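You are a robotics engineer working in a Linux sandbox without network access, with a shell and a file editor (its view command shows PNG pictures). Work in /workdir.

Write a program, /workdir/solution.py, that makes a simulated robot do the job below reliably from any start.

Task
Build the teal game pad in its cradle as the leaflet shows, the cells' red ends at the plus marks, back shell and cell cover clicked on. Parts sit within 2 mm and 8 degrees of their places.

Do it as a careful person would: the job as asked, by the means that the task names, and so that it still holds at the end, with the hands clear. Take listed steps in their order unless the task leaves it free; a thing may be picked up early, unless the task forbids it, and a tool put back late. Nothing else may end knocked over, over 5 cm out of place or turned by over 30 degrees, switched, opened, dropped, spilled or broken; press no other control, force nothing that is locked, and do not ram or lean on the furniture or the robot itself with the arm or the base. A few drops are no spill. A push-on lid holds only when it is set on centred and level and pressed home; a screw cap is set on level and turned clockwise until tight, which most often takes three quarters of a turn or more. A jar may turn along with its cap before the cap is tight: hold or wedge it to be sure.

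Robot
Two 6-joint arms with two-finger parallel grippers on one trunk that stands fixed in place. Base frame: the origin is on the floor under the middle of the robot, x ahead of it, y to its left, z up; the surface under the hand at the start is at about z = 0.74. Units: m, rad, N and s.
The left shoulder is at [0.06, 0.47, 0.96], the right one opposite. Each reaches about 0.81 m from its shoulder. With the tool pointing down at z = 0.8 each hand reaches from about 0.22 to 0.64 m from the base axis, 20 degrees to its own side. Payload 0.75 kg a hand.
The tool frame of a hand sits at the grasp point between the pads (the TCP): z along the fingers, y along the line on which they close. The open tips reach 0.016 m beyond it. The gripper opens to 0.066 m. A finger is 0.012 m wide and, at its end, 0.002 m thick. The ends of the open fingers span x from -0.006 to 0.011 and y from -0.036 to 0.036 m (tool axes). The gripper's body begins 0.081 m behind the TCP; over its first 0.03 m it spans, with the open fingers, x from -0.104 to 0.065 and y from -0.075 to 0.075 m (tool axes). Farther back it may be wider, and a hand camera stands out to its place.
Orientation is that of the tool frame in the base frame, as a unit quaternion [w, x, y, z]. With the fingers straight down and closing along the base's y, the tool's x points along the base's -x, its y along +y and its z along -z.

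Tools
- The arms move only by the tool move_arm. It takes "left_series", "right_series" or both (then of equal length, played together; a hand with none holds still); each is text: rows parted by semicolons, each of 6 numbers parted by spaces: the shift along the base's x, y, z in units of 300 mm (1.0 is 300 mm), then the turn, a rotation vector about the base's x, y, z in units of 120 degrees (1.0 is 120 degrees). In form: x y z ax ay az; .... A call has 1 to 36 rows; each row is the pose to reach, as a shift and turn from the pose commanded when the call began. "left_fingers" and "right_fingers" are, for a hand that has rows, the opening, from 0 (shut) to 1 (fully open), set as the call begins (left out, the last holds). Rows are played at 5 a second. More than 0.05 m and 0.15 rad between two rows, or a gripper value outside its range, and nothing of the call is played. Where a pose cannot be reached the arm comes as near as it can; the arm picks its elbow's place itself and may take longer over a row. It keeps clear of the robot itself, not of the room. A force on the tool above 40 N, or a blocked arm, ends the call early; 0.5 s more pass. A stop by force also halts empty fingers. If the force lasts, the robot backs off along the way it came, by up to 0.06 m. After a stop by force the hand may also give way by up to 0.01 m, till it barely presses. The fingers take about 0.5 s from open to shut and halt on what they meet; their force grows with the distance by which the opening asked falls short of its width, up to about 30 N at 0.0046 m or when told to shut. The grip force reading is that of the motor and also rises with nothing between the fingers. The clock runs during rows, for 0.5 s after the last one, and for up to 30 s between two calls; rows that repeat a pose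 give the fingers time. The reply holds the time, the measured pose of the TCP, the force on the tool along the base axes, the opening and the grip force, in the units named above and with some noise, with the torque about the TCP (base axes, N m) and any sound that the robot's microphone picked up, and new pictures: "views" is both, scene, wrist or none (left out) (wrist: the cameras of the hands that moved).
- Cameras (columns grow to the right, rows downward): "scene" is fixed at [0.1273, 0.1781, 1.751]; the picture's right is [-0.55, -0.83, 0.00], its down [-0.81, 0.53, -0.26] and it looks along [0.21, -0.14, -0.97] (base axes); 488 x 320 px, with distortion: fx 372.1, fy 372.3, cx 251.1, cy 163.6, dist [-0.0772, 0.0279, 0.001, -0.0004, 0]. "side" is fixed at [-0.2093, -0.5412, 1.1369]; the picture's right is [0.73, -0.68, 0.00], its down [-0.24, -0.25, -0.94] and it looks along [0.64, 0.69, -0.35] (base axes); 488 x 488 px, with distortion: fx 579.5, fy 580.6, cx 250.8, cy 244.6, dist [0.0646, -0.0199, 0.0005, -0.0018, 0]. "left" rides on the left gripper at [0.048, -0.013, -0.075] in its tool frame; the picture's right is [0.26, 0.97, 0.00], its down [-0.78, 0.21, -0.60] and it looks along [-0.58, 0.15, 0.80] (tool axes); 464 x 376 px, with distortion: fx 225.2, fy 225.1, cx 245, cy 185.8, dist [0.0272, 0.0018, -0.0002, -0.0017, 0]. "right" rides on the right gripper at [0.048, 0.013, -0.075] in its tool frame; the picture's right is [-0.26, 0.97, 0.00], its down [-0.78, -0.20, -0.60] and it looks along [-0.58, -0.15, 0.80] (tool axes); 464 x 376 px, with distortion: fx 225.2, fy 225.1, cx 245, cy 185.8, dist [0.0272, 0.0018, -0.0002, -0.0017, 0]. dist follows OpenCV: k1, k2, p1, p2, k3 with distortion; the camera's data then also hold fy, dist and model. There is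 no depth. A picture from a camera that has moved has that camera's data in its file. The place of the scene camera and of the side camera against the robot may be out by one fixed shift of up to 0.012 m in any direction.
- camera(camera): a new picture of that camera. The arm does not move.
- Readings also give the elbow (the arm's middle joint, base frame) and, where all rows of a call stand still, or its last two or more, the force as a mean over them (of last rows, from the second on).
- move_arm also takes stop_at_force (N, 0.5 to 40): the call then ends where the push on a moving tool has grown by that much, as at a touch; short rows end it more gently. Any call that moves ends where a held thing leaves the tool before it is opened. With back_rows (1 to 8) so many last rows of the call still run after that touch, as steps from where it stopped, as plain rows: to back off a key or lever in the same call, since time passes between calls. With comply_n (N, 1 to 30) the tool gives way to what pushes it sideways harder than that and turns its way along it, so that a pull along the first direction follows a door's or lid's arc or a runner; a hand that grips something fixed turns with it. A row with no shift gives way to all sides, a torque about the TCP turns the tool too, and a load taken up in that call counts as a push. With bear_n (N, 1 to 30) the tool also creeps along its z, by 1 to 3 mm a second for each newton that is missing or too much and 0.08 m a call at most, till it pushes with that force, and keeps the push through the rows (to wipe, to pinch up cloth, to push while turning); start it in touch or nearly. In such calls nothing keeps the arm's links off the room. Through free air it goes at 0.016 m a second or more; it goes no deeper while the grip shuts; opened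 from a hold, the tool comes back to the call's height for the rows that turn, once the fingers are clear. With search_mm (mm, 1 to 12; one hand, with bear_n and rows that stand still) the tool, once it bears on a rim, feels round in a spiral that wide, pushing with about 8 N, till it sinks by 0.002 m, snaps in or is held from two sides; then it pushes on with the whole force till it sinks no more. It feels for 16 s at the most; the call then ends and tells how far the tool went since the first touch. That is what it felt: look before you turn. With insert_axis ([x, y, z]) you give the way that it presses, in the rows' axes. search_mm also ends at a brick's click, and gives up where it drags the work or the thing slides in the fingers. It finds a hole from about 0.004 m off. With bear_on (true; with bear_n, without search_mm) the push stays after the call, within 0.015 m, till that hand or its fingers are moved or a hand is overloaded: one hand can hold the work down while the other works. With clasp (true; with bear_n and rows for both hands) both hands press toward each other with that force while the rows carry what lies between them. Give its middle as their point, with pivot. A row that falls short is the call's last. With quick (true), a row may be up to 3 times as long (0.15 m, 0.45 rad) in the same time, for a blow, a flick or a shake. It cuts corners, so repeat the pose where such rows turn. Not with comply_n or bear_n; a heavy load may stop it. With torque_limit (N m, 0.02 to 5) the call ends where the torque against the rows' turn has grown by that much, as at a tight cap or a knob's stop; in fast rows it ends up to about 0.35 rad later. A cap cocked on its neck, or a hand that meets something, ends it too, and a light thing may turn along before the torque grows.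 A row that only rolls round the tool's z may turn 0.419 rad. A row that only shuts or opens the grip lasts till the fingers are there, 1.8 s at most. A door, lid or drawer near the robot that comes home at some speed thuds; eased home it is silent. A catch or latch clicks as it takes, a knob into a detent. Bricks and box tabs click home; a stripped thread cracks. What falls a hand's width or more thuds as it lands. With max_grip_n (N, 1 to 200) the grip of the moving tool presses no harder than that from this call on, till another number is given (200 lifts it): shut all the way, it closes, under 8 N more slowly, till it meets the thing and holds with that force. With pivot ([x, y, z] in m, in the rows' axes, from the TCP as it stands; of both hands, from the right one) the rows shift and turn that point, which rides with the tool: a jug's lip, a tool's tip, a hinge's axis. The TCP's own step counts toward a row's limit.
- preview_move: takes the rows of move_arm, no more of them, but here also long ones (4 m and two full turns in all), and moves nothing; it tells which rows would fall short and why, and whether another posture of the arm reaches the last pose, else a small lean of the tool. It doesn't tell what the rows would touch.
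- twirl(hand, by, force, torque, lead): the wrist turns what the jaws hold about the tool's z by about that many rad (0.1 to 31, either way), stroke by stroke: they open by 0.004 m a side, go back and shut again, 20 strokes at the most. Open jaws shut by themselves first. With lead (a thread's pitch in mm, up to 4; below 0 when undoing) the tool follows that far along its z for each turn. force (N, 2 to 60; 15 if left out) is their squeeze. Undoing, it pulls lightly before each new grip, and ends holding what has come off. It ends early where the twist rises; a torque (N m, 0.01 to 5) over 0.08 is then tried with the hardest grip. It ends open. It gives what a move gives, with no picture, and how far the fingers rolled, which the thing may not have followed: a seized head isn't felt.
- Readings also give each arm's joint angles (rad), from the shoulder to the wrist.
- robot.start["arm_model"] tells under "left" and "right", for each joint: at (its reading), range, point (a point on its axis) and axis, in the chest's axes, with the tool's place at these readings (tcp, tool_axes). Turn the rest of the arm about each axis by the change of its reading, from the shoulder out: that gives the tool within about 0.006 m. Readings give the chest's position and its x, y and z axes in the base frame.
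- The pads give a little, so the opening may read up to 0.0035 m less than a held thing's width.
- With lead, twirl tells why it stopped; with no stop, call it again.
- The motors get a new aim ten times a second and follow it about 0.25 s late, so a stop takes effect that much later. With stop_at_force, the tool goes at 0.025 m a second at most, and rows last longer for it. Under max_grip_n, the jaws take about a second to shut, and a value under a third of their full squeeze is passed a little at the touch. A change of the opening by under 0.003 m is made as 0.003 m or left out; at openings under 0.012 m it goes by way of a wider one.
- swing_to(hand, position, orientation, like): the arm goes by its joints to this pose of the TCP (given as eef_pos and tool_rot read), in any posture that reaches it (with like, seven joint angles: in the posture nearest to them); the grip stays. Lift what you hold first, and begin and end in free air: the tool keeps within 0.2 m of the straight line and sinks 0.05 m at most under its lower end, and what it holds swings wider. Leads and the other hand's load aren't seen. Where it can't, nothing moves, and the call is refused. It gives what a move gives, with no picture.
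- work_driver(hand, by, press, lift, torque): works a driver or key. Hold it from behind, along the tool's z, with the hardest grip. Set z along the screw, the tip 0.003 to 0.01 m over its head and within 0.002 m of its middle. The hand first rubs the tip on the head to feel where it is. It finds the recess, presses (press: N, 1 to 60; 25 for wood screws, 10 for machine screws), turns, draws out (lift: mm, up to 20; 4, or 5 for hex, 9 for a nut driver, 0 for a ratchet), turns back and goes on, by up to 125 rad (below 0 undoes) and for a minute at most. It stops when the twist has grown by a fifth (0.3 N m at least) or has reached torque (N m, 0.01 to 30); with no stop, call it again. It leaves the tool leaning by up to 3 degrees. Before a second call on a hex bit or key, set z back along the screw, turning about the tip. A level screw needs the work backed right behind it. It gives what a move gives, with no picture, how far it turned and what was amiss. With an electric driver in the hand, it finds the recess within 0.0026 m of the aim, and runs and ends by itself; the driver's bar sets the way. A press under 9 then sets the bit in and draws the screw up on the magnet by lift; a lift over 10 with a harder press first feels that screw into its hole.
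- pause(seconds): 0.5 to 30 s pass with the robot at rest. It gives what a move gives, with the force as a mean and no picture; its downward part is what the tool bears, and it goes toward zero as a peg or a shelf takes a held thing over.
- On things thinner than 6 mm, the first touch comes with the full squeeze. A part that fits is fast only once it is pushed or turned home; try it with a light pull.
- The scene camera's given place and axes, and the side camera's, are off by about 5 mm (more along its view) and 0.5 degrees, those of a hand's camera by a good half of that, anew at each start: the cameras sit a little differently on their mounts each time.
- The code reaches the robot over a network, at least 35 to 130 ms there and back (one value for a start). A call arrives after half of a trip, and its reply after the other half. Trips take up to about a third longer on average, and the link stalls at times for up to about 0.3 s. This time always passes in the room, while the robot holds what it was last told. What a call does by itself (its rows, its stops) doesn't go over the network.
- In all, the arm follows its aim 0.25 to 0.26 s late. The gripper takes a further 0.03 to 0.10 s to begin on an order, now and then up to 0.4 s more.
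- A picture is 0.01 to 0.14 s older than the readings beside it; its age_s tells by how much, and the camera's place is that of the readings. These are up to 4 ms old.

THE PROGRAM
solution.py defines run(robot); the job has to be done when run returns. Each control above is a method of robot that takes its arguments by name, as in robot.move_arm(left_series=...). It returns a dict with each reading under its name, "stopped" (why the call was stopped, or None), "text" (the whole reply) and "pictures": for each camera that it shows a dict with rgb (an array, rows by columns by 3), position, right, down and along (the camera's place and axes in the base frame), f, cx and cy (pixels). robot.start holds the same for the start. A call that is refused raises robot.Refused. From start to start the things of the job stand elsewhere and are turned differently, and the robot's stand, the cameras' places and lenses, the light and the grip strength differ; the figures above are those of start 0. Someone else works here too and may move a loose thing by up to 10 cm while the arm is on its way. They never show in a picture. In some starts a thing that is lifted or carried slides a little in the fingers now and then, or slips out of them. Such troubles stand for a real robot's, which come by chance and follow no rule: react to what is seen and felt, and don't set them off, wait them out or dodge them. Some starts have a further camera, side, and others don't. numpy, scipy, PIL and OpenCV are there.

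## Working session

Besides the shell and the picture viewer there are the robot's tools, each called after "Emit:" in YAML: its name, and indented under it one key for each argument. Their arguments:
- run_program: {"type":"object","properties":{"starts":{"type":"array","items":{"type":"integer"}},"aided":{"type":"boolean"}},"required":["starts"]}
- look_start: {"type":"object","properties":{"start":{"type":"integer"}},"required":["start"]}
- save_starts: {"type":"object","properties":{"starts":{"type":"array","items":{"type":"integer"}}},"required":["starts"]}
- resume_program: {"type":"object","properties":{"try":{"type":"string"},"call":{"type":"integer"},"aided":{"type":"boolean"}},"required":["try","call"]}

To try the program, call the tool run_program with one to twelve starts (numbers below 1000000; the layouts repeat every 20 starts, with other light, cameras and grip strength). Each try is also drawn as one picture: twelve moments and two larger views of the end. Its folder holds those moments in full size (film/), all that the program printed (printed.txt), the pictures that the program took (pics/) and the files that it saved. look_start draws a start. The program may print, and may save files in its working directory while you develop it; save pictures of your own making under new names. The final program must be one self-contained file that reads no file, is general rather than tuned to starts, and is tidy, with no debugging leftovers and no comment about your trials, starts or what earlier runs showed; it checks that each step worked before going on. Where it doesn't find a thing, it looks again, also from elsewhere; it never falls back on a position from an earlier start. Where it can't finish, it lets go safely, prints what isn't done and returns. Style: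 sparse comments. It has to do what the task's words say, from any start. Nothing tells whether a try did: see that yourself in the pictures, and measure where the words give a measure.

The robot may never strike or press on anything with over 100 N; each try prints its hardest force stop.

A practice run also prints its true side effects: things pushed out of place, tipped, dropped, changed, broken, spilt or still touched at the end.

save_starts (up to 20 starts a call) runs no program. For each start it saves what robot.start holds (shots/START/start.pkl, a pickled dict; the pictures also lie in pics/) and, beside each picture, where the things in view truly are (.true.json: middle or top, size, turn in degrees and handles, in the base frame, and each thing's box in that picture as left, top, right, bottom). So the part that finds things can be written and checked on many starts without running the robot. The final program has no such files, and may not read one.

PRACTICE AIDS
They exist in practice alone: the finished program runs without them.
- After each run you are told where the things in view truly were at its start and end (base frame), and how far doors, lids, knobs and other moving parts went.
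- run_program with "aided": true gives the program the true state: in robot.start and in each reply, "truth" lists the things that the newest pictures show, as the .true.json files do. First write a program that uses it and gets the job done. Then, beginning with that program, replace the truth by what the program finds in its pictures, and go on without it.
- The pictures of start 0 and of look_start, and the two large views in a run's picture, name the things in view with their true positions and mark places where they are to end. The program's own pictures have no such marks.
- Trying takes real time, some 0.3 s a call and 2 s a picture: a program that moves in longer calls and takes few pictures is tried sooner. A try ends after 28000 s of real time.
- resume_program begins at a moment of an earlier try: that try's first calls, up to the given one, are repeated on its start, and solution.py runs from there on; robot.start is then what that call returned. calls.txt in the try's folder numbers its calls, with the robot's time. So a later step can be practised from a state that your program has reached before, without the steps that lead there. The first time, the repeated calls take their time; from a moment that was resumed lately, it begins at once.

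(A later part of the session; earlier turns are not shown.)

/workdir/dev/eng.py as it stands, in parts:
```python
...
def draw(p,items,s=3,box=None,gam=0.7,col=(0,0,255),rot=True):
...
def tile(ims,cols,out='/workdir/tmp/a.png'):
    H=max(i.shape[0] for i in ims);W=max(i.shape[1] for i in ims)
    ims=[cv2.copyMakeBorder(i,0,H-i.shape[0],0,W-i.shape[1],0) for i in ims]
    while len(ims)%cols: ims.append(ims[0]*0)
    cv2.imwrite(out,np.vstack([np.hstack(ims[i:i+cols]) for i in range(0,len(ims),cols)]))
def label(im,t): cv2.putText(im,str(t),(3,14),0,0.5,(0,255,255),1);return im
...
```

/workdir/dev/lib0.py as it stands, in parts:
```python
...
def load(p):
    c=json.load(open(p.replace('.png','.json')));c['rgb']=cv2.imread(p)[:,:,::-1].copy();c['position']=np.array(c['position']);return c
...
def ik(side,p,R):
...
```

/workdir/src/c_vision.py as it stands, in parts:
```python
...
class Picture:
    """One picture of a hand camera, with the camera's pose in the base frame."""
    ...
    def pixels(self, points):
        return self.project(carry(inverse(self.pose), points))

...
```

```bash
cd /workdir; cat dev/shellfit.py dev/plot.py dev/data.py dev/t2.py mont.py; ls pics start0/pics shots/0 shots/0/pics; cat shots/0/pics/*scene.true.json | head -60
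```

```text
exec(open('/workdir/dev/eng.py').read())
from lib0 import SHELL
PAR=dict(L=176,W=58,cr=16,wall=2.2,H=11,fl=2,kx=42.5,ks=14.3,kd=12.2,cx=42.5,cl=28,cw=9.5,mx=11.7,my=-10,ml=11.2,mw=7.5,rx=73,ro=19.5,ri=15,rh=6,px=15.5,py=18.5,pd=7,ph=14,qd=3.5,qh=19,sq=6,sh=13,sh2=13,nx=45,nl=22,nh=5,ky=0,ry=0)
def mk(p):
    g=type('P',(),p)
    out=rect(g.L,g.W,corner=g.cr);inn=rect(g.L-2*g.wall,g.W-2*g.wall,corner=g.cr-g.wall)
    holes=[disc(g.kd,-g.kx+a*g.ks,g.ky+b*g.ks) for a,b in ((1,0),(0,1),(-1,0),(0,-1))]+[plus(g.cl,g.cw,g.cx,g.ky)]+[rect(g.ml,g.mw,s*g.mx,g.my) for s in (1,-1)]
    a,b=g.nx+g.nl/2,g.nx-g.nl/2;yo,yi=g.W/2,g.W/2-g.wall
    ro,ri=np.roll(out,-7,0),np.roll(inn,-7,0)
    C=np.vstack([[(-a,yo)],ro,[(a,yo),(a,yi)],ri[::-1],[(-a,yi)]])
    P=[Prism(out,-g.fl,0,'teal',holes),Prism(out,0,g.nh,'teal',[inn]),Prism(C,g.nh,g.H,'teal'),Prism(rect(2*b,g.wall,0,(yo+yi)/2),g.nh,g.H,'teal')]
    for s in (1,-1):
        P+=[Prism(disc(g.ro,s*g.rx,g.ry),0,g.rh,'teal',[disc(g.ri,s*g.rx,g.ry)]),Prism(disc(g.pd,s*g.px,g.py),0,g.ph,'teal'),Prism(disc(g.qd,s*g.px,g.py),g.ph,g.qh,'teal')]
    P+=[Prism(rect(g.sq,g.sq,-g.kx,g.ky),0,g.sh,'teal'),Prism(rect(g.sq,g.sq,0,g.my),0,g.sh2,'teal')]
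    return Shape(*P,spacing=1.5)
def teal(p):
    s=p.smooth;r,g,b=s[...,0],s[...,1],s[...,2]
    return (np.minimum(g-r,g*1.15-b)/(g+10)>0.13)
def coarse(p,sh,T):
    # image-space search on the floor holes + rim
    gx=cv2.Sobel(p.tones,cv2.CV_32F,1,0)/8;gy=cv2.Sobel(p.tones,cv2.CV_32F,0,1)/8
    maps=[]
    for a in np.arange(8)*np.pi/8:
        m=np.linalg.norm(gx*np.cos(a)+gy*np.sin(a),axis=2);o=np.linalg.norm(gx*np.sin(a)-gy*np.cos(a),axis=2)
        m=np.maximum(m-o,0);m=m/(m+4);m=cv2.dilate(m,np.ones((3,3)));m[p.masked>0]=0.2;maps.append(np.pad(m,60,constant_values=0.2))
    maps=np.array(maps);best=(-1,)
    D=np.stack(np.meshgrid(np.arange(-40,41,2),np.arange(-40,41,2)),-1).reshape(-1,2)
    for yaw in (-4,-2,0,2,4):
      for dz in (-6,0,6):
        U=shifted(T@turned(Z,yaw),unit(T[:3,3])*dz);k=visible_edges(p,sh,U)[::3]
        P,uv,n=edge_frames(p,U,sh.points[k],sh.tangents[k]);o=np.round(np.arctan2(n[:,1],n[:,0])/np.pi*8).astype(int)%8
        at=np.round(uv).astype(int)[None]+D[:,None]+60
        sc=maps[o[None],at[...,1],at[...,0]].mean(1);i=sc.argmax()
        if sc[i]>best[0]:
            c=P.mean(0);c2=c+np.r_[D[i]/p.focal*c[2],0];best=(sc[i],pose(turn=spin(np.cross(unit(c),unit(c2))))@U)
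    return best[1]
if __name__=='__main__':
    sh=mk(PAR);res=[];ims=[]
    for s in (6,8,10,11):
        for i,p in enumerate(getviews(f'007_start{s}')):
            darkmask(p)
            T=inverse(p.pose)@turned(Z,-90,(SHELL[s][0]*1000,SHELL[s][1]*1000,753))
            T=coarse(p,sh,T);T,sc,n=simplefit(p,sh,T);res.append((s,i,T,sc,n))
            W=p.pose@T;print(s,i,round(sc,2),n,W[:3,3],np.degrees(spin_of(W@turned(Z,90)))) if i%7==0 else 0
            if s==11 and i in (3,26): ims.append(draw(p,[(sh,T)],2.1))
    pickle.dump(res,open('/workdir/tmp/shellposes.pkl','wb'));tile(ims,2)
    print(np.sort([r[3] for r in res]))
import numpy as np,cv2
def panel(series,w=420,h=300,title=''):
    im=np.full((h,w,3),255,np.uint8)
    X=np.concatenate([s[0] for s in series]);Y=np.concatenate([s[1] for s in series])
    x0,x1,y0,y1=X.min(),X.max()+1e-12,Y.min(),Y.max()+1e-12
    f=lambda x,y:(int(10+(x-x0)/(x1-x0)*(w-20)),int(h-10-(y-y0)/(y1-y0)*(h-35)))
    if y0<0<y1: cv2.line(im,f(x0,0),f(x1,0),(200,200,200))
    if x0<0<x1: cv2.line(im,f(0,y0),f(0,y1),(200,200,200))
    cols=[(200,0,0),(0,0,220),(0,150,0),(0,140,200),(150,0,150),(100,100,100)]
    for k,s in enumerate(series):
        P=[f(a,b) for a,b in zip(s[0],s[1])]
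        for i,p in enumerate(P):
            cv2.circle(im,p,2,cols[k%6],-1)
            if i and len(s)<3: cv2.line(im,P[i-1],p,cols[k%6])
    cv2.putText(im,f'{title} x[{x0:.3g},{x1:.3g}] y[{y0:.3g},{y1:.3g}]',(3,14),0,0.42,(0,0,0),1)
    cv2.rectangle(im,(0,0),(w-1,h-1),0)
    return im
def grid(ps,cols,out):
    ps=list(ps)
    while len(ps)%cols: ps.append(ps[0]*0)
    cv2.imwrite(out,np.vstack([np.hstack(ps[i:i+cols]) for i in range(0,len(ps),cols)]))
import sys; sys.path.insert(0,'/workdir/dev')
from lib0 import *
def views(run):
    out=[]
    for l in pickle.load(open(f'/workdir/runs/{run}/log.pkl','rb')):
        if l['tag']=='view':
            c=dict(l['r']['pictures'][l['side']]);c['side']=l['side'];c['r']=l['r'];c['cmd']=l['cmd'];c['run']=run;out.append(c)
    return out
exec(open('shellfit.py').read().split("if __name__")[0])
res=pickle.load(open('../tmp/shellposes.pkl','rb'));par=pickle.load(open('../tmp/shellpar.pkl','rb'));sh=mk(par)
V={s:getviews(f'007_start{s}') for s in (6,8,10,11)}
from lib0 import q2m
out=[];M={'left':[],'right':[]}
for s,i,T,sc,n in res:
    p=V[s][i];darkmask(p)
    T,sc,n=simplefit(p,sh,T,(4,3,2,1.3,1,.8,.8))
    k=visible_edges(p,sh,T);r,w,J=edge_equations(p,T,sh.points[k],sh.tangents[k],.8);W=w/(1+(r/.5)**2)**2
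    tool=pose(np.array(p.r[p.side+'_eef_pos'])*1000,q2m(p.r[p.side+'_tool_rot']));M[p.side].append(inverse(tool)@p.read)
    out.append(dict(s=s,i=i,side=p.side,T=T,sc=sc,n=n,read=p.read,q=np.array(p.r[p.side+'_joint angles']),cmd=p.cmd,H=J.T@(J*W[:,None]),F=p.r[p.side+'_force'],Tq=p.r[p.side+'_ft_torque']))
pickle.dump(out,open('../tmp/kin.pkl','wb'))
print(np.sort([o['sc'] for o in out]))
np.set_printoptions(precision=4)
for k in M: print(np.mean(M[k],0),np.std(M[k],0).max())
import sys,cv2,numpy as np,os
# usage: mont.py out cols scale rot(0/1) files...
out,cols,s,rot=sys.argv[1],int(sys.argv[2]),float(sys.argv[3]),int(sys.argv[4])
crop=os.environ.get('CROP');g=float(os.environ.get('GAM',1))
ims=[]
for f in sys.argv[5:]:
    im=cv2.imread(f)
    if crop:
        x0,y0,x1,y1=map(int,crop.split(','));im=im[y0:y1,x0:x1]
    if g!=1: im=(255*(im/255.)**g).astype(np.uint8)
    im=cv2.resize(im,None,fx=s,fy=s,interpolation=cv2.INTER_CUBIC if s>=1 else cv2.INTER_AREA)
    if rot: im=im[::-1,::-1].copy()
    cv2.putText(im,os.path.basename(f)[:-4],(3,14),0,0.5,(0,255,255),1)
    ims.append(im)
H=max(i.shape[0] for i in ims);W=max(i.shape[1] for i in ims)
ims=[cv2.copyMakeBorder(i,0,H-i.shape[0],0,W-i.shape[1],0) for i in ims]
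while len(ims)%cols: ims.append(ims[0]*0)
cv2.imwrite(out,np.vstack([np.hstack(ims[i:i+cols]) for i in range(0,len(ims),cols)]))
pics:

shots/0:
pics
start.pkl

shots/0/pics:
000_left.json
000_left.png
000_left.true.json
000_right.json
000_right.png
000_right.true.json
000_scene.json
000_scene.png
000_scene.true.json
000_side.json
000_side.png
000_side.true.json

start0/pics:
000_left.json
000_left.png
000_right.json
000_right.png
000_scene.json
000_scene.png
000_side.json
000_side.png
{"time_s": 0.0, "things": [{"name": "orange round key", "centre": [0.489, -0.009, 0.747], "size": [0.015, 0.015, 0.015], "yaw": 137.0, "tilt": 0, "foot_top_z": [0.74, 0.755], "box": [232, 112, 237, 118]}, {"name": "purple round key", "centre": [0.346, 0.012, 0.747], "size": [0.015, 0.015, 0.015], "yaw": 150.0, "tilt": 0, "foot_top_z": [0.74, 0.755], "box": [254, 157, 259, 162]}, {"name": "white round key", "centre": [0.447, -0.035, 0.747], "size": [0.015, 0.015, 0.015], "yaw": -100.0, "tilt": 0, "foot_top_z": [0.74, 0.755], "box": [248, 120, 253, 125]}, {"name": "pink round key", "centre": [0.491, -0.061, 0.747], "size": [0.015, 0.015, 0.015], "yaw": -125.0, "tilt": 0, "foot_top_z": [0.74, 0.755], "box": [247, 103, 252, 109]}, {"name": "cross key", "centre": [0.313, -0.258, 0.749], "size": [0.034, 0.034, 0.019], "yaw": 76.0, "tilt": 0, "foot_top_z": [0.74, 0.759], "box": [334, 113, 346, 124]}, {"name": "menu key", "centre": [0.338, 0.091, 0.747], "size": [0.014, 0.01, 0.014], "yaw": -18.0, "tilt": 0, "foot_top_z": [0.74, 0.754]}, {"name": "menu key", "centre": [0.542, -0.053, 0.747], "size": [0.014, 0.01, 0.014], "yaw": -11.0, "tilt": 0, "foot_top_z": [0.74, 0.754]}, {"name": "shoulder key", "centre": [0.393, -0.107, 0.747], "size": [0.032, 0.013, 0.015], "yaw": 131.0, "tilt": 0, "foot_top_z":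 [0.74, 0.755], "box": [279, 118, 285, 130]}, {"name": "rumble motor", "centre": [0.295, -0.094, 0.752], "size": [0.014, 0.014, 0.024], "yaw": -158.0, "tilt": 0, "foot_top_z": [0.74, 0.764], "box": [295, 150, 301, 157]}, {"name": "shoulder key", "centre": [0.339, 0.188, 0.747], "size": [0.032, 0.013, 0.015], "yaw": -168.0, "tilt": 0, "foot_top_z": [0.74, 0.755], "box": [199, 190, 210, 201]}, {"name": "rumble motor", "centre": [0.347, -0.036, 0.752], "size": [0.014, 0.014, 0.024], "yaw": -134.0, "tilt": 0, "foot_top_z": [0.74, 0.764], "box": [267, 145, 273, 152]}, {"name": "square contact pad", "centre": [0.469, 0.408, 0.756], "size": [0.042, 0.042, 0.004], "yaw": -102.0, "tilt": 0, "foot_top_z": [0.754, 0.758]}, {"name": "square contact pad", "centre": [0.456, 0.343, 0.756], "size": [0.042, 0.042, 0.004], "yaw": -102.0, "tilt": 0, "foot_top_z": [0.754, 0.758], "box": [126, 188, 142, 200]}, {"name": "narrow contact pad", "centre": [0.446, 0.293, 0.756], "size": [0.038, 0.015, 0.004], "yaw": -12.0, "tilt": 0, "foot_top_z": [0.754, 0.758], "box": [146, 176, 155, 191]}, {"name": "circuit board", "centre": [0.55, 0.371, 0.759], "size": [0.126, 0.048, 0.013], "yaw": -96.0, "tilt": 6, "foot_top_z": [0.746, 0.772], "box": [83, 164, 100, 186]}, {"name": "pad cell", "centre": [0.341, 0.246, 0.747], "size": [0.05, 0.014, 0.014], "yaw": -160.0, "tilt": 0, "foot_top_z": [0.74, 0.754], "box": [176, 200, 194, 214]}]}
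```

View /workdir/start0/pics/000_scene.png

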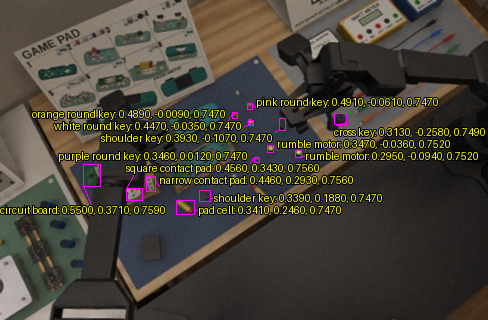

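```bash
cd /workdir; cat > dev/v8.py <<'EOF'
exec(open('/workdir/dev/eng.py').read())
def views8(s):
    out=[]
    for l in pickle.load(open(f'/workdir/runs/008_start{s}/log.pkl','rb')):
        if l['tag']=='view':
            p=Picture(l['r']['pictures'][l['side']]);p.side=l['side'];p.r=l['r'];p.cmd=l['cmd'];p.name=l.get('name');p.P=l.get('P');p.s=s;p.l=l;out.append(p)
    return out
if __name__=='__main__':
    s=int(sys.argv[1]);names=sys.argv[2].split(',');h=int(sys.argv[3]);sc=float(sys.argv[4]);ims=[]
    for p in views8(s):
        if any(n in p.name for n in names):
            uv=p.pixels(p.P*1000);ims.append(label(draw(p,[],sc,(uv[0]-h,uv[1]-h,uv[0]+h,uv[1]+h),gam=0.6),p.name[:8]))
    tile(ims,int(sys.argv[5]))
EOF
python dev/v8.py 6 white,cross,menu,shoulder,motor 50 2.2 8; ls runs/00[3-6]*/pics | head -80
```

```text
runs/003_start0/pics:
000_left.json
000_left.png
000_right.json
000_right.png
000_scene.json
000_scene.png
000_side.json
000_side.png
002_left.json
002_left.png
003_left.json
003_left.png
005_left.json
005_left.png
006_left.json
006_left.png
007_left.json
007_left.png
008_left.json
008_left.png
009_left.json
009_left.png
011_left.json
011_left.png
012_left.json
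012_left.png
013_left.json
013_left.png
014_left.json
014_left.png
017_left.json
017_left.png
018_left.json
018_left.png
019_left.json
019_left.png
021_left.json
021_left.png
022_left.json
022_left.png
023_left.json
023_left.png
024_left.json
024_left.png
026_left.json
026_left.png
028_left.json
028_left.png
029_left.json
029_left.png
031_left.json
031_left.png
032_left.json
032_left.png
034_left.json
034_left.png
035_left.json
035_left.png
037_left.json
037_left.png
039_left.json
039_left.png
040_left.json
040_left.png
041_left.json
041_left.png
043_left.json
043_left.png
044_left.json
044_left.png
047_right.json
047_right.png
048_right.json
048_right.png
049_right.json
049_right.png
051_right.json
051_right.png
052_right.json
```

View /workdir/tmp/a.png

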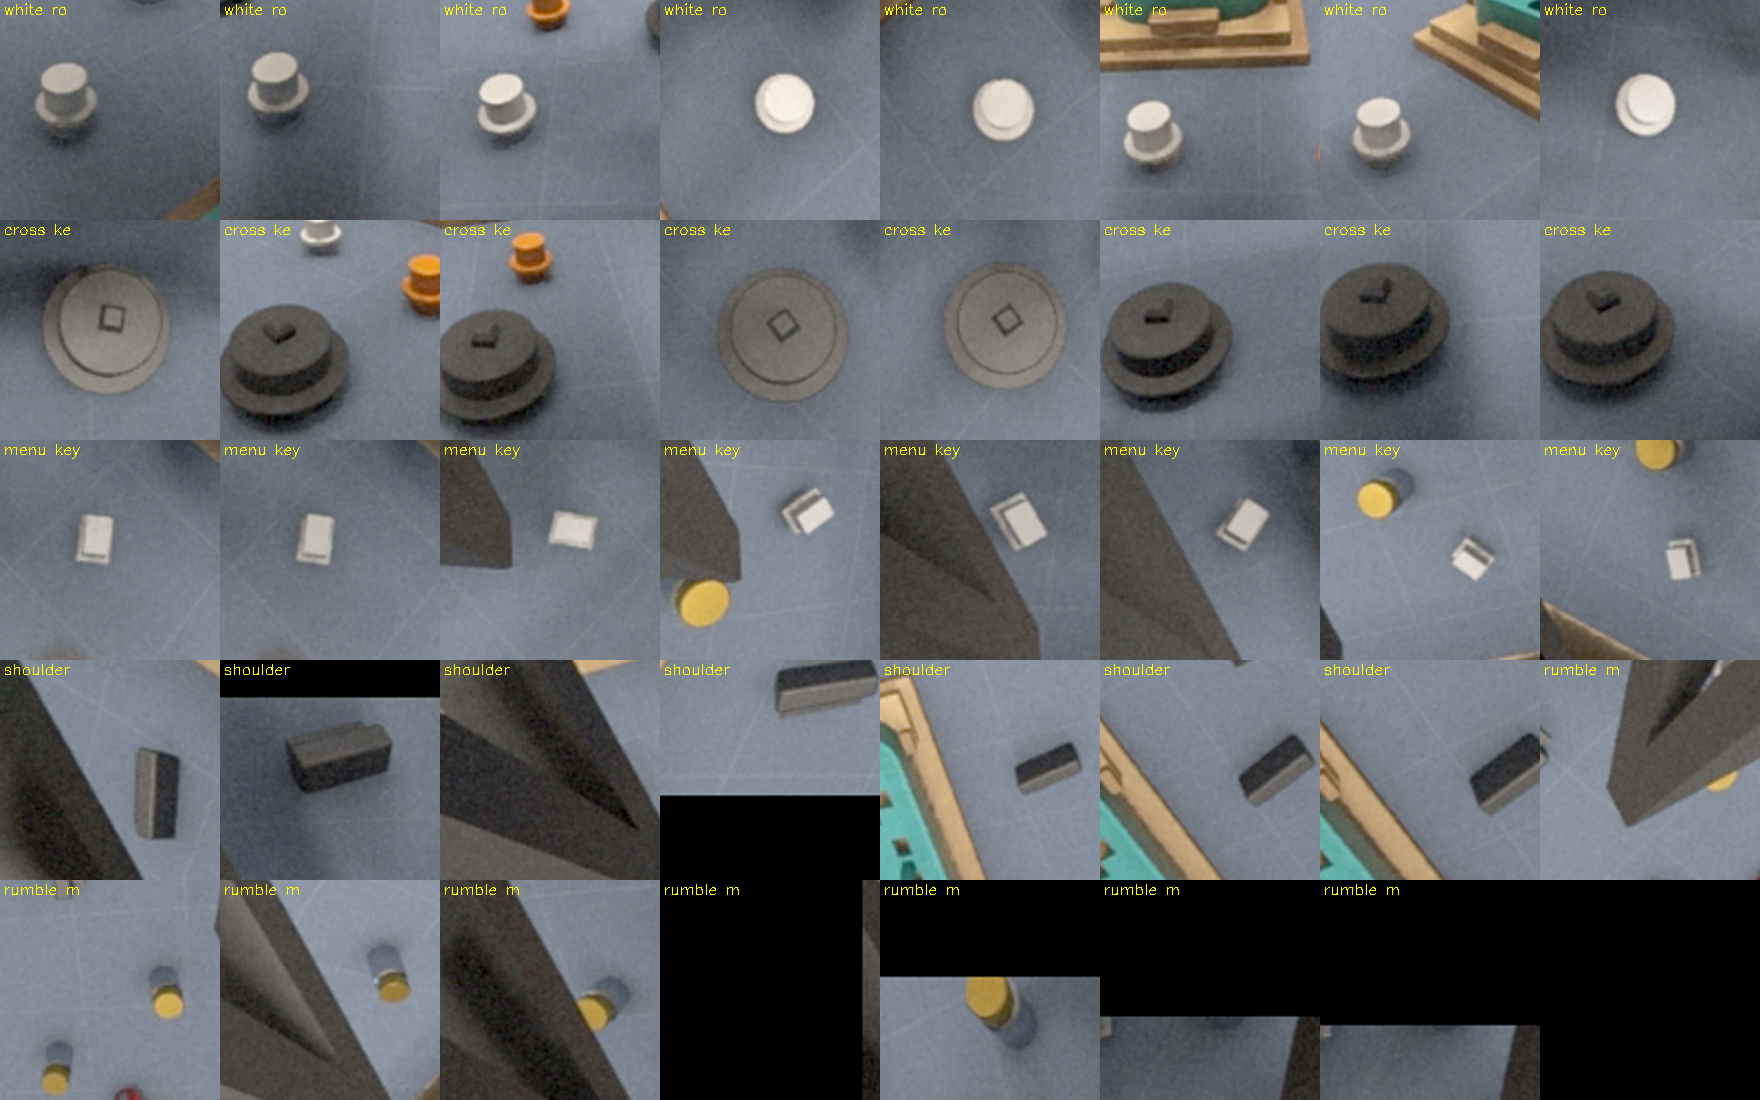

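```bash
cd /workdir; cat > dev/t4.py <<'EOF'
exec(open('/workdir/dev/eng.py').read())
import lib0
np.set_printoptions(precision=0,suppress=True,linewidth=200)
s=sys.argv[1]
L=pickle.load(open(f'/workdir/runs/008_start{s}/log.pkl','rb'))
for i,l in enumerate(L[int(sys.argv[2]):int(sys.argv[3])]):
    k=l['side'];r=l['r'];q=np.array(r[k+'_joint angles']);qc=lib0.ik(k,*l['cmd'])
    print(i,l['tag'][:4],k[0],l.get('name','')[:6],(np.array(r[k+'_eef_pos'])-l['cmd'][0])*1000,((q-qc)*1000)[[0,1,3,4,5,6]],np.round(qc[[0,1,3,4,5,6]],2).tolist(),r['stopped'],round(r['clock'],1))
EOF
python dev/t4.py 6 0 90
```

```text
0 swin l  [-0. -2. -6.] [ 5. 31. -6.  0.  6.  5.] [0.57, -0.29, 2.14, -0.0, 1.28, 0.57] None 2.0
1 swin r  [ 1.  1. -5.] [ 0. 31. -9.  0.  8. -2.] [0.57, -0.29, 2.14, 0.0, 1.28, 0.57] None 3.5
2 move r  [ -0.  -0. -11.] [ 0. 30. 10. -0.  0. -2.] [0.57, -0.32, 1.97, 0.0, 1.49, 0.57] None 4.8
3 move r  [-3. -4. -7.] [ -2.   1.  25.   2. -15.   1.] [0.89, 0.92, 0.96, -0.15, 1.73, 2.83] None 8.6
4 view r white  [-1. -2. -4.] [ -0.   4.  11.   1. -10.  -2.] [0.89, 0.97, 0.97, -0.15, 1.67, 2.84] None 9.6
5 move r  [ -4.  -7. -22.] [-2. 49. -1.  2.  1.  7.] [1.02, 0.72, 1.35, -0.41, 1.38, 2.31] None 11.6
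6 view r white  [-0. -1. -2.] [-2.  7. -6.  3.  4. -0.] [1.02, 0.78, 1.36, -0.41, 1.32, 2.34] None 12.6
7 move r  [ -3.  -4. -15.] [ 3. 38. -4. -7.  6. 10.] [0.94, 0.3, 2.12, -0.7, 0.37, 1.13] None 15.8
8 view r white  [-0.  1. -2.] [ 3.  9. -6. -2.  1.  4.] [0.94, 0.39, 2.13, -0.9, 0.3, 1.34] None 17.0
9 move r  [-5. -3. -6.] [ 3.  5. 18. -3. -8.  4.] [0.68, 0.61, 1.49, 0.24, 1.18, 0.93] None 19.6
10 view r white  [-3. -1. -3.] [ 3.  7.  2. -2.  4.  5.] [0.68, 0.67, 1.51, 0.25, 1.11, 0.92] None 20.6
11 move r  [-2. -4. -5.] [-2.  7. 10.  0. -1.  5.] [0.86, 0.71, 1.31, -0.09, 1.37, -0.32] None 23.9
12 view r white  [-1. -1. -2.] [-0.  9. -6. -0.  8.  1.] [0.86, 0.76, 1.33, -0.09, 1.3, -0.32] None 24.9
13 move r  [ -6.  -3. -18.] [ 5. 41.  0. -9. -4.  7.] [0.54, 0.48, 1.8, 0.63, 0.91, -1.86] None 27.8
14 view r white  [-0.  0. -1.] [  3.   3.  -4. -10.  -3.   7.] [0.54, 0.55, 1.8, 0.67, 0.84, -1.92] None 28.8
15 move r  [-3. -3. -6.] [-2.  8. 10.  1. -2.  4.] [0.59, 0.72, 1.34, 0.4, 1.39, -2.32] None 30.8
16 view r white  [-1. -3. -2.] [-2.  6. -0. -7.  4.  1.] [0.59, 0.78, 1.35, 0.4, 1.33, -2.35] None 31.8
17 move r  [ -2.  -4. -17.] [-4. 41. -3.  5. -0. -0.] [0.87, 0.38, 1.92, -0.19, 0.62, -2.55] None 34.4
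18 view r white  [ 0. -1. -0.] [-2.  0.  1.  1. -1. -6.] [0.87, 0.45, 1.93, -0.22, 0.54, -2.52] None 35.4
19 move r  [ -6.  -9. -21.] [ -2.  35.  22.  -2. -10.  -4.] [0.87, 0.32, 1.89, -0.17, 0.7, -2.58] None 36.6
20 move r  [ 0. -1. -1.] [ -3.   5.  -5.   7.   6. -15.] [0.72, 0.35, 1.95, -0.2, 0.61, -2.54] None 37.8
21 view r cross  [ 1.  0. -1.] [ -3.   8. -12.   8.  10. -16.] [0.72, 0.42, 1.97, -0.23, 0.53, -2.51] None 38.8
22 move r  [-4. -3. -4.] [  3.   3.  11. -10.  -3.  -1.] [0.44, 0.69, 1.4, 0.4, 1.36, -2.33] None 41.5
23 view r cross  [-2. -2. -2.] [ 1.  5.  1. -9.  3.  5.] [0.44, 0.75, 1.41, 0.41, 1.3, -2.36] None 42.5
24 move r  [ -5.  -2. -17.] [ 0. 42. -2. -5.  1. -9.] [0.4, 0.47, 1.83, 0.64, 0.89, -1.87] None 44.5
25 view r cross  [-1. -0.  0.] [ 0. -0. -1. -5.  1. -1.] [0.4, 0.54, 1.84, 0.69, 0.82, -1.94] None 45.5
26 move r  [-3. -3. -6.] [-3.  7. 11. -2. -5. -1.] [0.71, 0.67, 1.37, -0.09, 1.35, -0.32] None 48.3
27 view r cross  [ 0. -1. -1.] [-3.  5. -6. -1.  4. -0.] [0.71, 0.73, 1.38, -0.09, 1.28, -0.31] None 49.3
28 move r  [ -5.  -2. -19.] [ 3. 47. -9. -2.  7. -7.] [0.53, 0.58, 1.54, 0.25, 1.17, 0.93] None 52.4
29 view r cross  [-0.  1.  0.] [  1.   6. -10.  -1.  10.   3.] [0.53, 0.64, 1.56, 0.25, 1.09, 0.91] None 53.4
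30 move r  [ -2.  -4. -14.] [-5. 38. -6. 12.  3. -9.] [0.78, 0.29, 2.14, -0.72, 0.36, 1.15] None 56.0
31 view r cross  [ 1. -1.  1.] [ -3.  -2.  -5.  28.   7. -30.] [0.78, 0.38, 2.15, -0.94, 0.29, 1.38] None 57.0
32 move r  [-2. -3. -5.] [ -1.  11.   3.  -0.  -0. -11.] [0.87, 0.69, 1.41, -0.41, 1.35, 2.32] None 60.2
33 view r cross  [-2. -1. -4.] [ 1. 12. -6.  7.  9.  0.] [0.87, 0.75, 1.42, -0.41, 1.29, 2.35] None 61.2
34 move r  [-3. -2. -5.] [ 4.  8.  9. -6. -3. -3.] [0.74, 0.87, 1.06, -0.15, 1.68, 2.84] None 63.3
35 view r cross  [-1.  0. -2.] [ 2.  5. -1. -0. -1. -4.] [0.74, 0.92, 1.07, -0.15, 1.61, 2.85] None 64.3
36 move r  [ -7.  -5. -25.] [ 2. 49. 13.  2. -8.  5.] [0.74, 0.83, 1.04, -0.15, 1.74, 2.83] None 65.5
37 move r  [ 5.  4. -6.] [ -7.  58. -56. -10.  49.  -2.] [0.9, -0.06, 2.58, 0.12, 0.37, 2.86] None 67.7
38 view r menu k [ 5.  4. 25.] [ -5. -71. -75. -93. 192.  88.] [0.9, 0.07, 2.6, 0.21, 0.22, 2.77] None 68.5
39 move r  [  2. -31.  -6.] [-294. -353.  491.  423. -753.  195.] [1.2, 0.35, 2.03, -0.32, 1.17, 2.67] None 69.4
40 view r menu k [  2. -31.  25.] [-294. -433.  481.  441. -665.  157.] [1.2, 0.43, 2.04, -0.33, 1.09, 2.7] None 70.2
41 move r  [  3. -29.  29.] [-442.  137. -276.  733.  638. -185.] [1.1, -0.01, 2.51, -0.41, 0.49, 1.16] None 73.4
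42 view r menu k [  6. -26.  33.] [-436.   90. -282.  886.  658. -378.] [1.1, 0.11, 2.53, -0.55, 0.37, 1.31] None 74.4
43 move r  [  2. -28.  29.] [-424.  177.  -59.  419.  492.  164.] [0.72, 0.15, 2.29, 0.34, 0.82, 0.97] None 76.6
44 view r menu k [  2. -27.  32.] [-426.  177.  -76.  403.  533.  153.] [0.72, 0.24, 2.31, 0.38, 0.72, 0.92] None 77.6
45 move r  [  4. -29.  30.] [ -92.  317. -369.   33.  729.  727.] [0.97, 0.27, 2.1, -0.03, 1.03, -0.09] None 80.9
46 view r menu k [  3. -29.  31.] [ -90.  307. -385.   35.  758.  724.] [0.97, 0.35, 2.12, -0.03, 0.94, -0.08] None 81.9
47 move r  [ 27. -21.  10.] [ 103.  439. -466. -110.  879. 2169.] [1.11, -0.01, 2.52, -0.41, 0.49, -1.97] None 84.3
48 view r menu k [ 27. -21.  41.] [ 103.  318. -485.   30. 1002. 2012.] [1.11, 0.11, 2.54, -0.56, 0.37, -1.81] None 85.1
49 move r  [ 18. -23.  44.] [-135.  412. -578. -385.  986. 2156.] [0.52, 0.04, 2.55, 0.88, 0.63, -2.09] None 88.5
50 view r menu k [ 19. -23.  46.] [-135.  362. -593. -557. 1000. 2319.] [0.52, 0.16, 2.56, 1.06, 0.55, -2.29] None 89.5
51 move r  [ 20. -23.  43.] [ 108.  367. -552. -398.  870. 2205.] [0.57, 0.25, 2.22, 0.51, 1.0, -2.43] None 91.6
52 view r menu k [ 20. -23.  46.] [ 109.  337. -563. -439.  893. 2257.] [0.57, 0.34, 2.23, 0.55, 0.91, -2.49] None 92.6
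53 move r  [ 17. -26.  32.] [ 109.  420. -535. -375.  847. 2147.] [0.57, 0.17, 2.2, 0.48, 1.08, -2.38] None 93.8
54 move r  [   8. -126.   62.] [ -85.  196. -350. -288.  975. 1942.] [0.86, 0.7, 1.39, 0.51, 1.22, -2.01] None 95.2
55 view r should [   9. -124.   64.] [ -85.  189. -362. -309.  978. 1964.] [0.86, 0.75, 1.4, 0.52, 1.16, -2.05] None 96.3
56 move r  [  10. -128.   51.] [   4.   95. -141. -229.  873. 2037.] [1.2, 0.51, 1.67, -0.28, 0.81, -2.05] None 98.7
57 view r should [  11. -126.   66.] [   6.   46. -129. -210.  879. 2045.] [1.2, 0.57, 1.69, -0.31, 0.74, -2.02] None 99.7
58 move r  [  11. -126.   63.] [-342.  172. -308.  -45. 1096. 1780.] [0.89, 0.46, 1.84, 0.68, 0.67, -1.47] None 102.9
59 view r should [  11. -125.   65.] [-344.  161. -306. -116. 1099. 1830.] [0.89, 0.53, 1.85, 0.75, 0.61, -1.56] None 104.0
60 move r  [   9. -127.   50.] [-482. -286.  573.  659.   14. 1404.] [1.09, 0.86, 1.02, 0.0, 1.52, 0.01] None 107.0
61 view r should [  12. -126.   66.] [-482. -312.  569.  659.   22. 1364.] [1.09, 0.9, 1.04, 0.0, 1.46, 0.01] None 108.0
62 move r  [  12. -127.   57.] [ -634.  -416.   743.  2715.   -67. -1237.] [1.3, 0.47, 1.82, -0.67, 0.69, 1.5] None 110.8
63 view r should [  13. -127.   66.] [ -632.  -387.   753.  2947.    68. -1527.] [1.3, 0.54, 1.83, -0.74, 0.63, 1.59] None 111.8
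64 move r  [  16. -135.   38.] [ -412.  -600.  1239.  3504.  -700. -2299.] [1.33, 0.71, 1.37, -0.5, 1.24, 2.03] None 113.2
65 view r should [  15. -129.   50.] [ -407.  -545.  1232.  3519.  -497. -2356.] [1.33, 0.77, 1.38, -0.51, 1.18, 2.07] None 114.2
66 move r  [  -0. -141.   18.] [ -312.  -784.  1819.  3289. -1059. -2811.] [1.24, 1.01, 0.79, -0.28, 1.74, 2.52] None 115.1
67 view r should [  -2. -143.   26.] [ -317.  -726.  1805.  3288.  -901. -2834.] [1.24, 1.05, 0.81, -0.28, 1.69, 2.54] None 115.9
68 move r  [   1. -147.   13.] [ -315.  -886.  1853.  3290. -1287. -2764.] [1.24, 0.97, 0.76, -0.29, 1.81, 2.5] None 117.1
69 move r  [ 24. -92.  31.] [ -524.  -496.  1114.  3101.  -552. -2999.] [1.06, 0.47, 1.82, -0.23, 1.3, 2.76] None 118.7
70 view r rumble [ 23. -92.  63.] [ -525.  -565.  1106.  3107.  -469. -3018.] [1.06, 0.54, 1.83, -0.24, 1.23, 2.78] None 119.5
71 move r  [ 19. -93.  63.] [-1203.  -335.   554.  1803.    32. -2059.] [1.22, 0.32, 2.09, -0.52, 1.03, 2.35] None 121.5
72 view r rumble [ 24. -93.  66.] [-1203.  -278.   543.  1921.    79. -2282.] [1.22, 0.4, 2.1, -0.55, 0.95, 2.41] None 122.5
73 move r  [ 21. -94.  64.] [-670.  406. -139.  607.  956.  -44.] [0.75, 0.31, 2.03, 0.21, 1.0, 0.63] None 125.2
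74 view r rumble [ 21. -94.  66.] [-670.  418. -185.  576. 1014.  -63.] [0.75, 0.38, 2.05, 0.23, 0.91, 0.6] None 126.2
75 move r  [ 21. -94.  57.] [-537.  569. -679.  409. 1540. -110.] [0.92, 0.05, 2.42, -0.09, 0.41, 0.22] None 128.4
76 view r rumble [ 23. -93.  66.] [-536.  495. -699.  441. 1594. -172.] [0.92, 0.16, 2.44, -0.13, 0.28, 0.26] None 129.4
77 move r  [  20. -102.   48.] [-350.  492. -450.  122. 1138.  604.] [1.0, 0.33, 1.99, -0.16, 1.05, -0.47] None 131.3
78 view r rumble [  19. -102.   50.] [-346.  488. -482.  131. 1181.  586.] [1.0, 0.41, 2.01, -0.17, 0.96, -0.45] None 132.3
79 move r  [  19. -100.   41.] [ 243.  279. -367. -971.  826. 1412.] [0.54, 0.26, 2.19, 0.61, 0.92, -2.24] None 134.9
80 view r rumble [ 22. -98.  51.] [  243.   224.  -369. -1020.   831.  1512.] [0.54, 0.35, 2.2, 0.66, 0.84, -2.32] None 136.0
81 move r  [  20. -101.   42.] [  378.   -48.   219. -1061.   213.  1576.] [0.67, 0.43, 1.88, 0.32, 1.24, -2.63] None 138.0
82 view r rumble [ 21. -99.  50.] [  378.   -66.   217. -1082.   221.  1663.] [0.67, 0.5, 1.89, 0.33, 1.16, -2.66] None 139.0
83 move r  [ 52. -90.  20.] [ 121.  397. -333. -662.  982. 1917.] [0.92, 0.04, 2.44, -0.1, 0.4, -2.91] None 139.9
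84 view r rumble [ 52. -91.  50.] [ 121.  288. -350. -618. 1105. 1870.] [0.92, 0.15, 2.46, -0.14, 0.27, -2.86] None 140.7
85 move r  [ 52. -94.  42.] [ 121.  355. -308. -675.  982. 1818.] [0.92, -0.05, 2.42, -0.08, 0.52, -2.93] None 141.9
86 move r  [   1. -119.   55.] [  66.  413. -710. -781. 1083. 1066.] [0.82, 0.79, 1.07, -0.1, 1.03, -2.78] None 144.0
87 view r back [   3. -118.   62.] [  64.  378. -676. -745. 1099. 1140.] [0.82, 0.83, 1.1, -0.1, 0.96, -2.77] None 145.0
88 move r  [   4. -128.   29.] [  -0.  264. -342. -591.  733.  296.] [0.89, 0.95, 0.77, -0.25, 1.33, -1.92] None 145.8
89 view r back [   3. -129.   32.] [  -1.  243. -313. -552.  748.  347.] [0.89, 0.98, 0.81, -0.25, 1.26, -1.9] None 146.9
```

```bash
cd /workdir; sed -n 36,42p runs/008_start6/calls.txt | cut -c1-600; cat runs/008_start6/printed.txt | head -30; python - <<'EOF'
import pickle
L=pickle.load(open('/workdir/runs/008_start6/log.pkl','rb'))
for i in (37,38): print({k:v for k,v in L[i]['r'].items() if k!='pictures'})
EOF
grep -i -h -o ".\{0,200\}short.\{0,300\}" runs/00[3-6]*/printed.txt | head -5
```

```text
36 64.3 s move_arm
37 65.5 s move_arm
38 67.7 s move_arm
39 68.5 s move_arm
40 69.4 s move_arm
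41 70.2 s move_arm
42 73.4 s move_arm
clock: 3.5
left_eef_pos: [0.2794, 0.3297, 0.9731]
left_tool_rot: [-0.012, 0.0, 1.0, 0.009]
left_force: [3.7, -3.7, 1.2]
left_ft_torque: [0.03, 0.13, 0.03]
left_finger_gap: 0.066
left_grasp_force: 0.1
left_joint angles: [0.569, -0.258, 0.0, 2.142, 0.0, 1.288, 0.571]
left_elbow: [0.0439, 0.4801, 1.2651]
right_eef_pos: [0.281, -0.3294, 0.9749]
right_tool_rot: [-0.012, -0.001, 1.0, -0.008]
right_force: [4.4, 3.0, 1.0]
right_ft_torque: [-0.1, 0.06, 0.0]
right_finger_gap: 0.066
right_grasp_force: 0.0
right_joint angles: [0.567, -0.255, 0.0, 2.135, 0.0, 1.292, 0.565]
right_elbow: [0.045, -0.4799, 1.2651]
chest position: [0.0, -0.0, 0.9599]
chest axes: [[1.0, 0.0, 0.0], [0.0, 1.0, 0.0], [0.0, 0.0, 1
real 146.7765052318573
{'stopped': None, 'clock': 67.7, 'left_eef_pos': [0.279, 0.3309, 0.9752], 'left_tool_rot': [-0.007, -0.001, 1.0, 0.005], 'left_force': [0.8, -0.6, 0.3], 'left_ft_torque': [-0.01, -0.01, 0.03], 'left_finger_gap': 0.066, 'left_grasp_force': 0.1, 'left_joint angles': [0.567, -0.272, 0.0, 2.147, -0.002, 1.285, 0.569], 'left_elbow': [0.0409, 0.4821, 1.2649], 'right_eef_pos': [0.2249, -0.249, 0.8203], 'right_tool_rot': [-0.057, 0.853, 0.511, 0.087], 'right_force': [2.9, 4.1, -2.3], 'right_ft_torque': [-0.09, 0.08, 0.05], 'right_finger_gap': 0.066, 'right_grasp_force': 0.0, 'right_joint angles': [0.895, 0.003, 0.0, 2.519, 0.115, 0.415, 2.855], 'right_elbow': [0.098, -0.4229, 1.2601], 'right hand out of reach, approached as far as the arm can': "row 7 (row 7: the arm would meet the robot's body; short by 0.009 m and 0.017 rad)", "right joints allow a turn about the tool's z of": [0.175, 0.0], 'chest position': [0.0, -0.0, 0.9599], 'chest axes': [[1.0, 0.0, 0.0], [0.0, 1.0, 0.0], [0.0, 0.0, 1.0]]}
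{'stopped': None, 'clock': 68.5, 'left_eef_pos': [0.2791, 0.3309, 0.9751], 'left_tool_rot': [-0.007, -0.001, 1.0, 0.005], 'left_force': [1.2, 0.1, -1.4], 'left_ft_torque': [0.01, -0.03, 0.02], 'left_finger_gap': 0.066, 'left_grasp_force': 0.1, 'left_joint angles': [0.567, -0.272, 0.0, 2.147, -0.002, 1.285, 0.569], 'left_elbow': [0.0409, 0.4821, 1.2649], 'right_eef_pos': [0.2245, -0.2492, 0.8202], 'right_tool_rot': [-0.058, 0.853, 0.511, 0.09], 'right_force': [3.7, 4.1, -2.2], 'right_ft_torque': [-0.08, 0.13, -0.01], 'right_finger_gap': 0.066, 'right_grasp_force': 0.0, 'right_joint angles': [0.897, 0.0, 0.0, 2.522, 0.113, 0.412, 2.861], 'right_elbow': [0.097, -0.423, 1.2601], 'right hand out of reach, approached as far as the arm can': "row 1 (row 1: the arm would meet the robot's body; short by 0.03 m and 0.0 rad)", "right joints allow a turn about the tool's z of": [0.175, 0.0], 'chest position': [0.0, -0.0, 0.9599], 'chest axes': [[1.0, 0.0, 0.0], [0.0, 1.0, 0.0], [0.0, 0.0, 1.0]]}
right hand would fall short: row 1 (row 1: joint 2 at its end (1 is at the shoulder); short by 0.171 m and 0.0 rad; no clear posture reaches the last pose from here)
```

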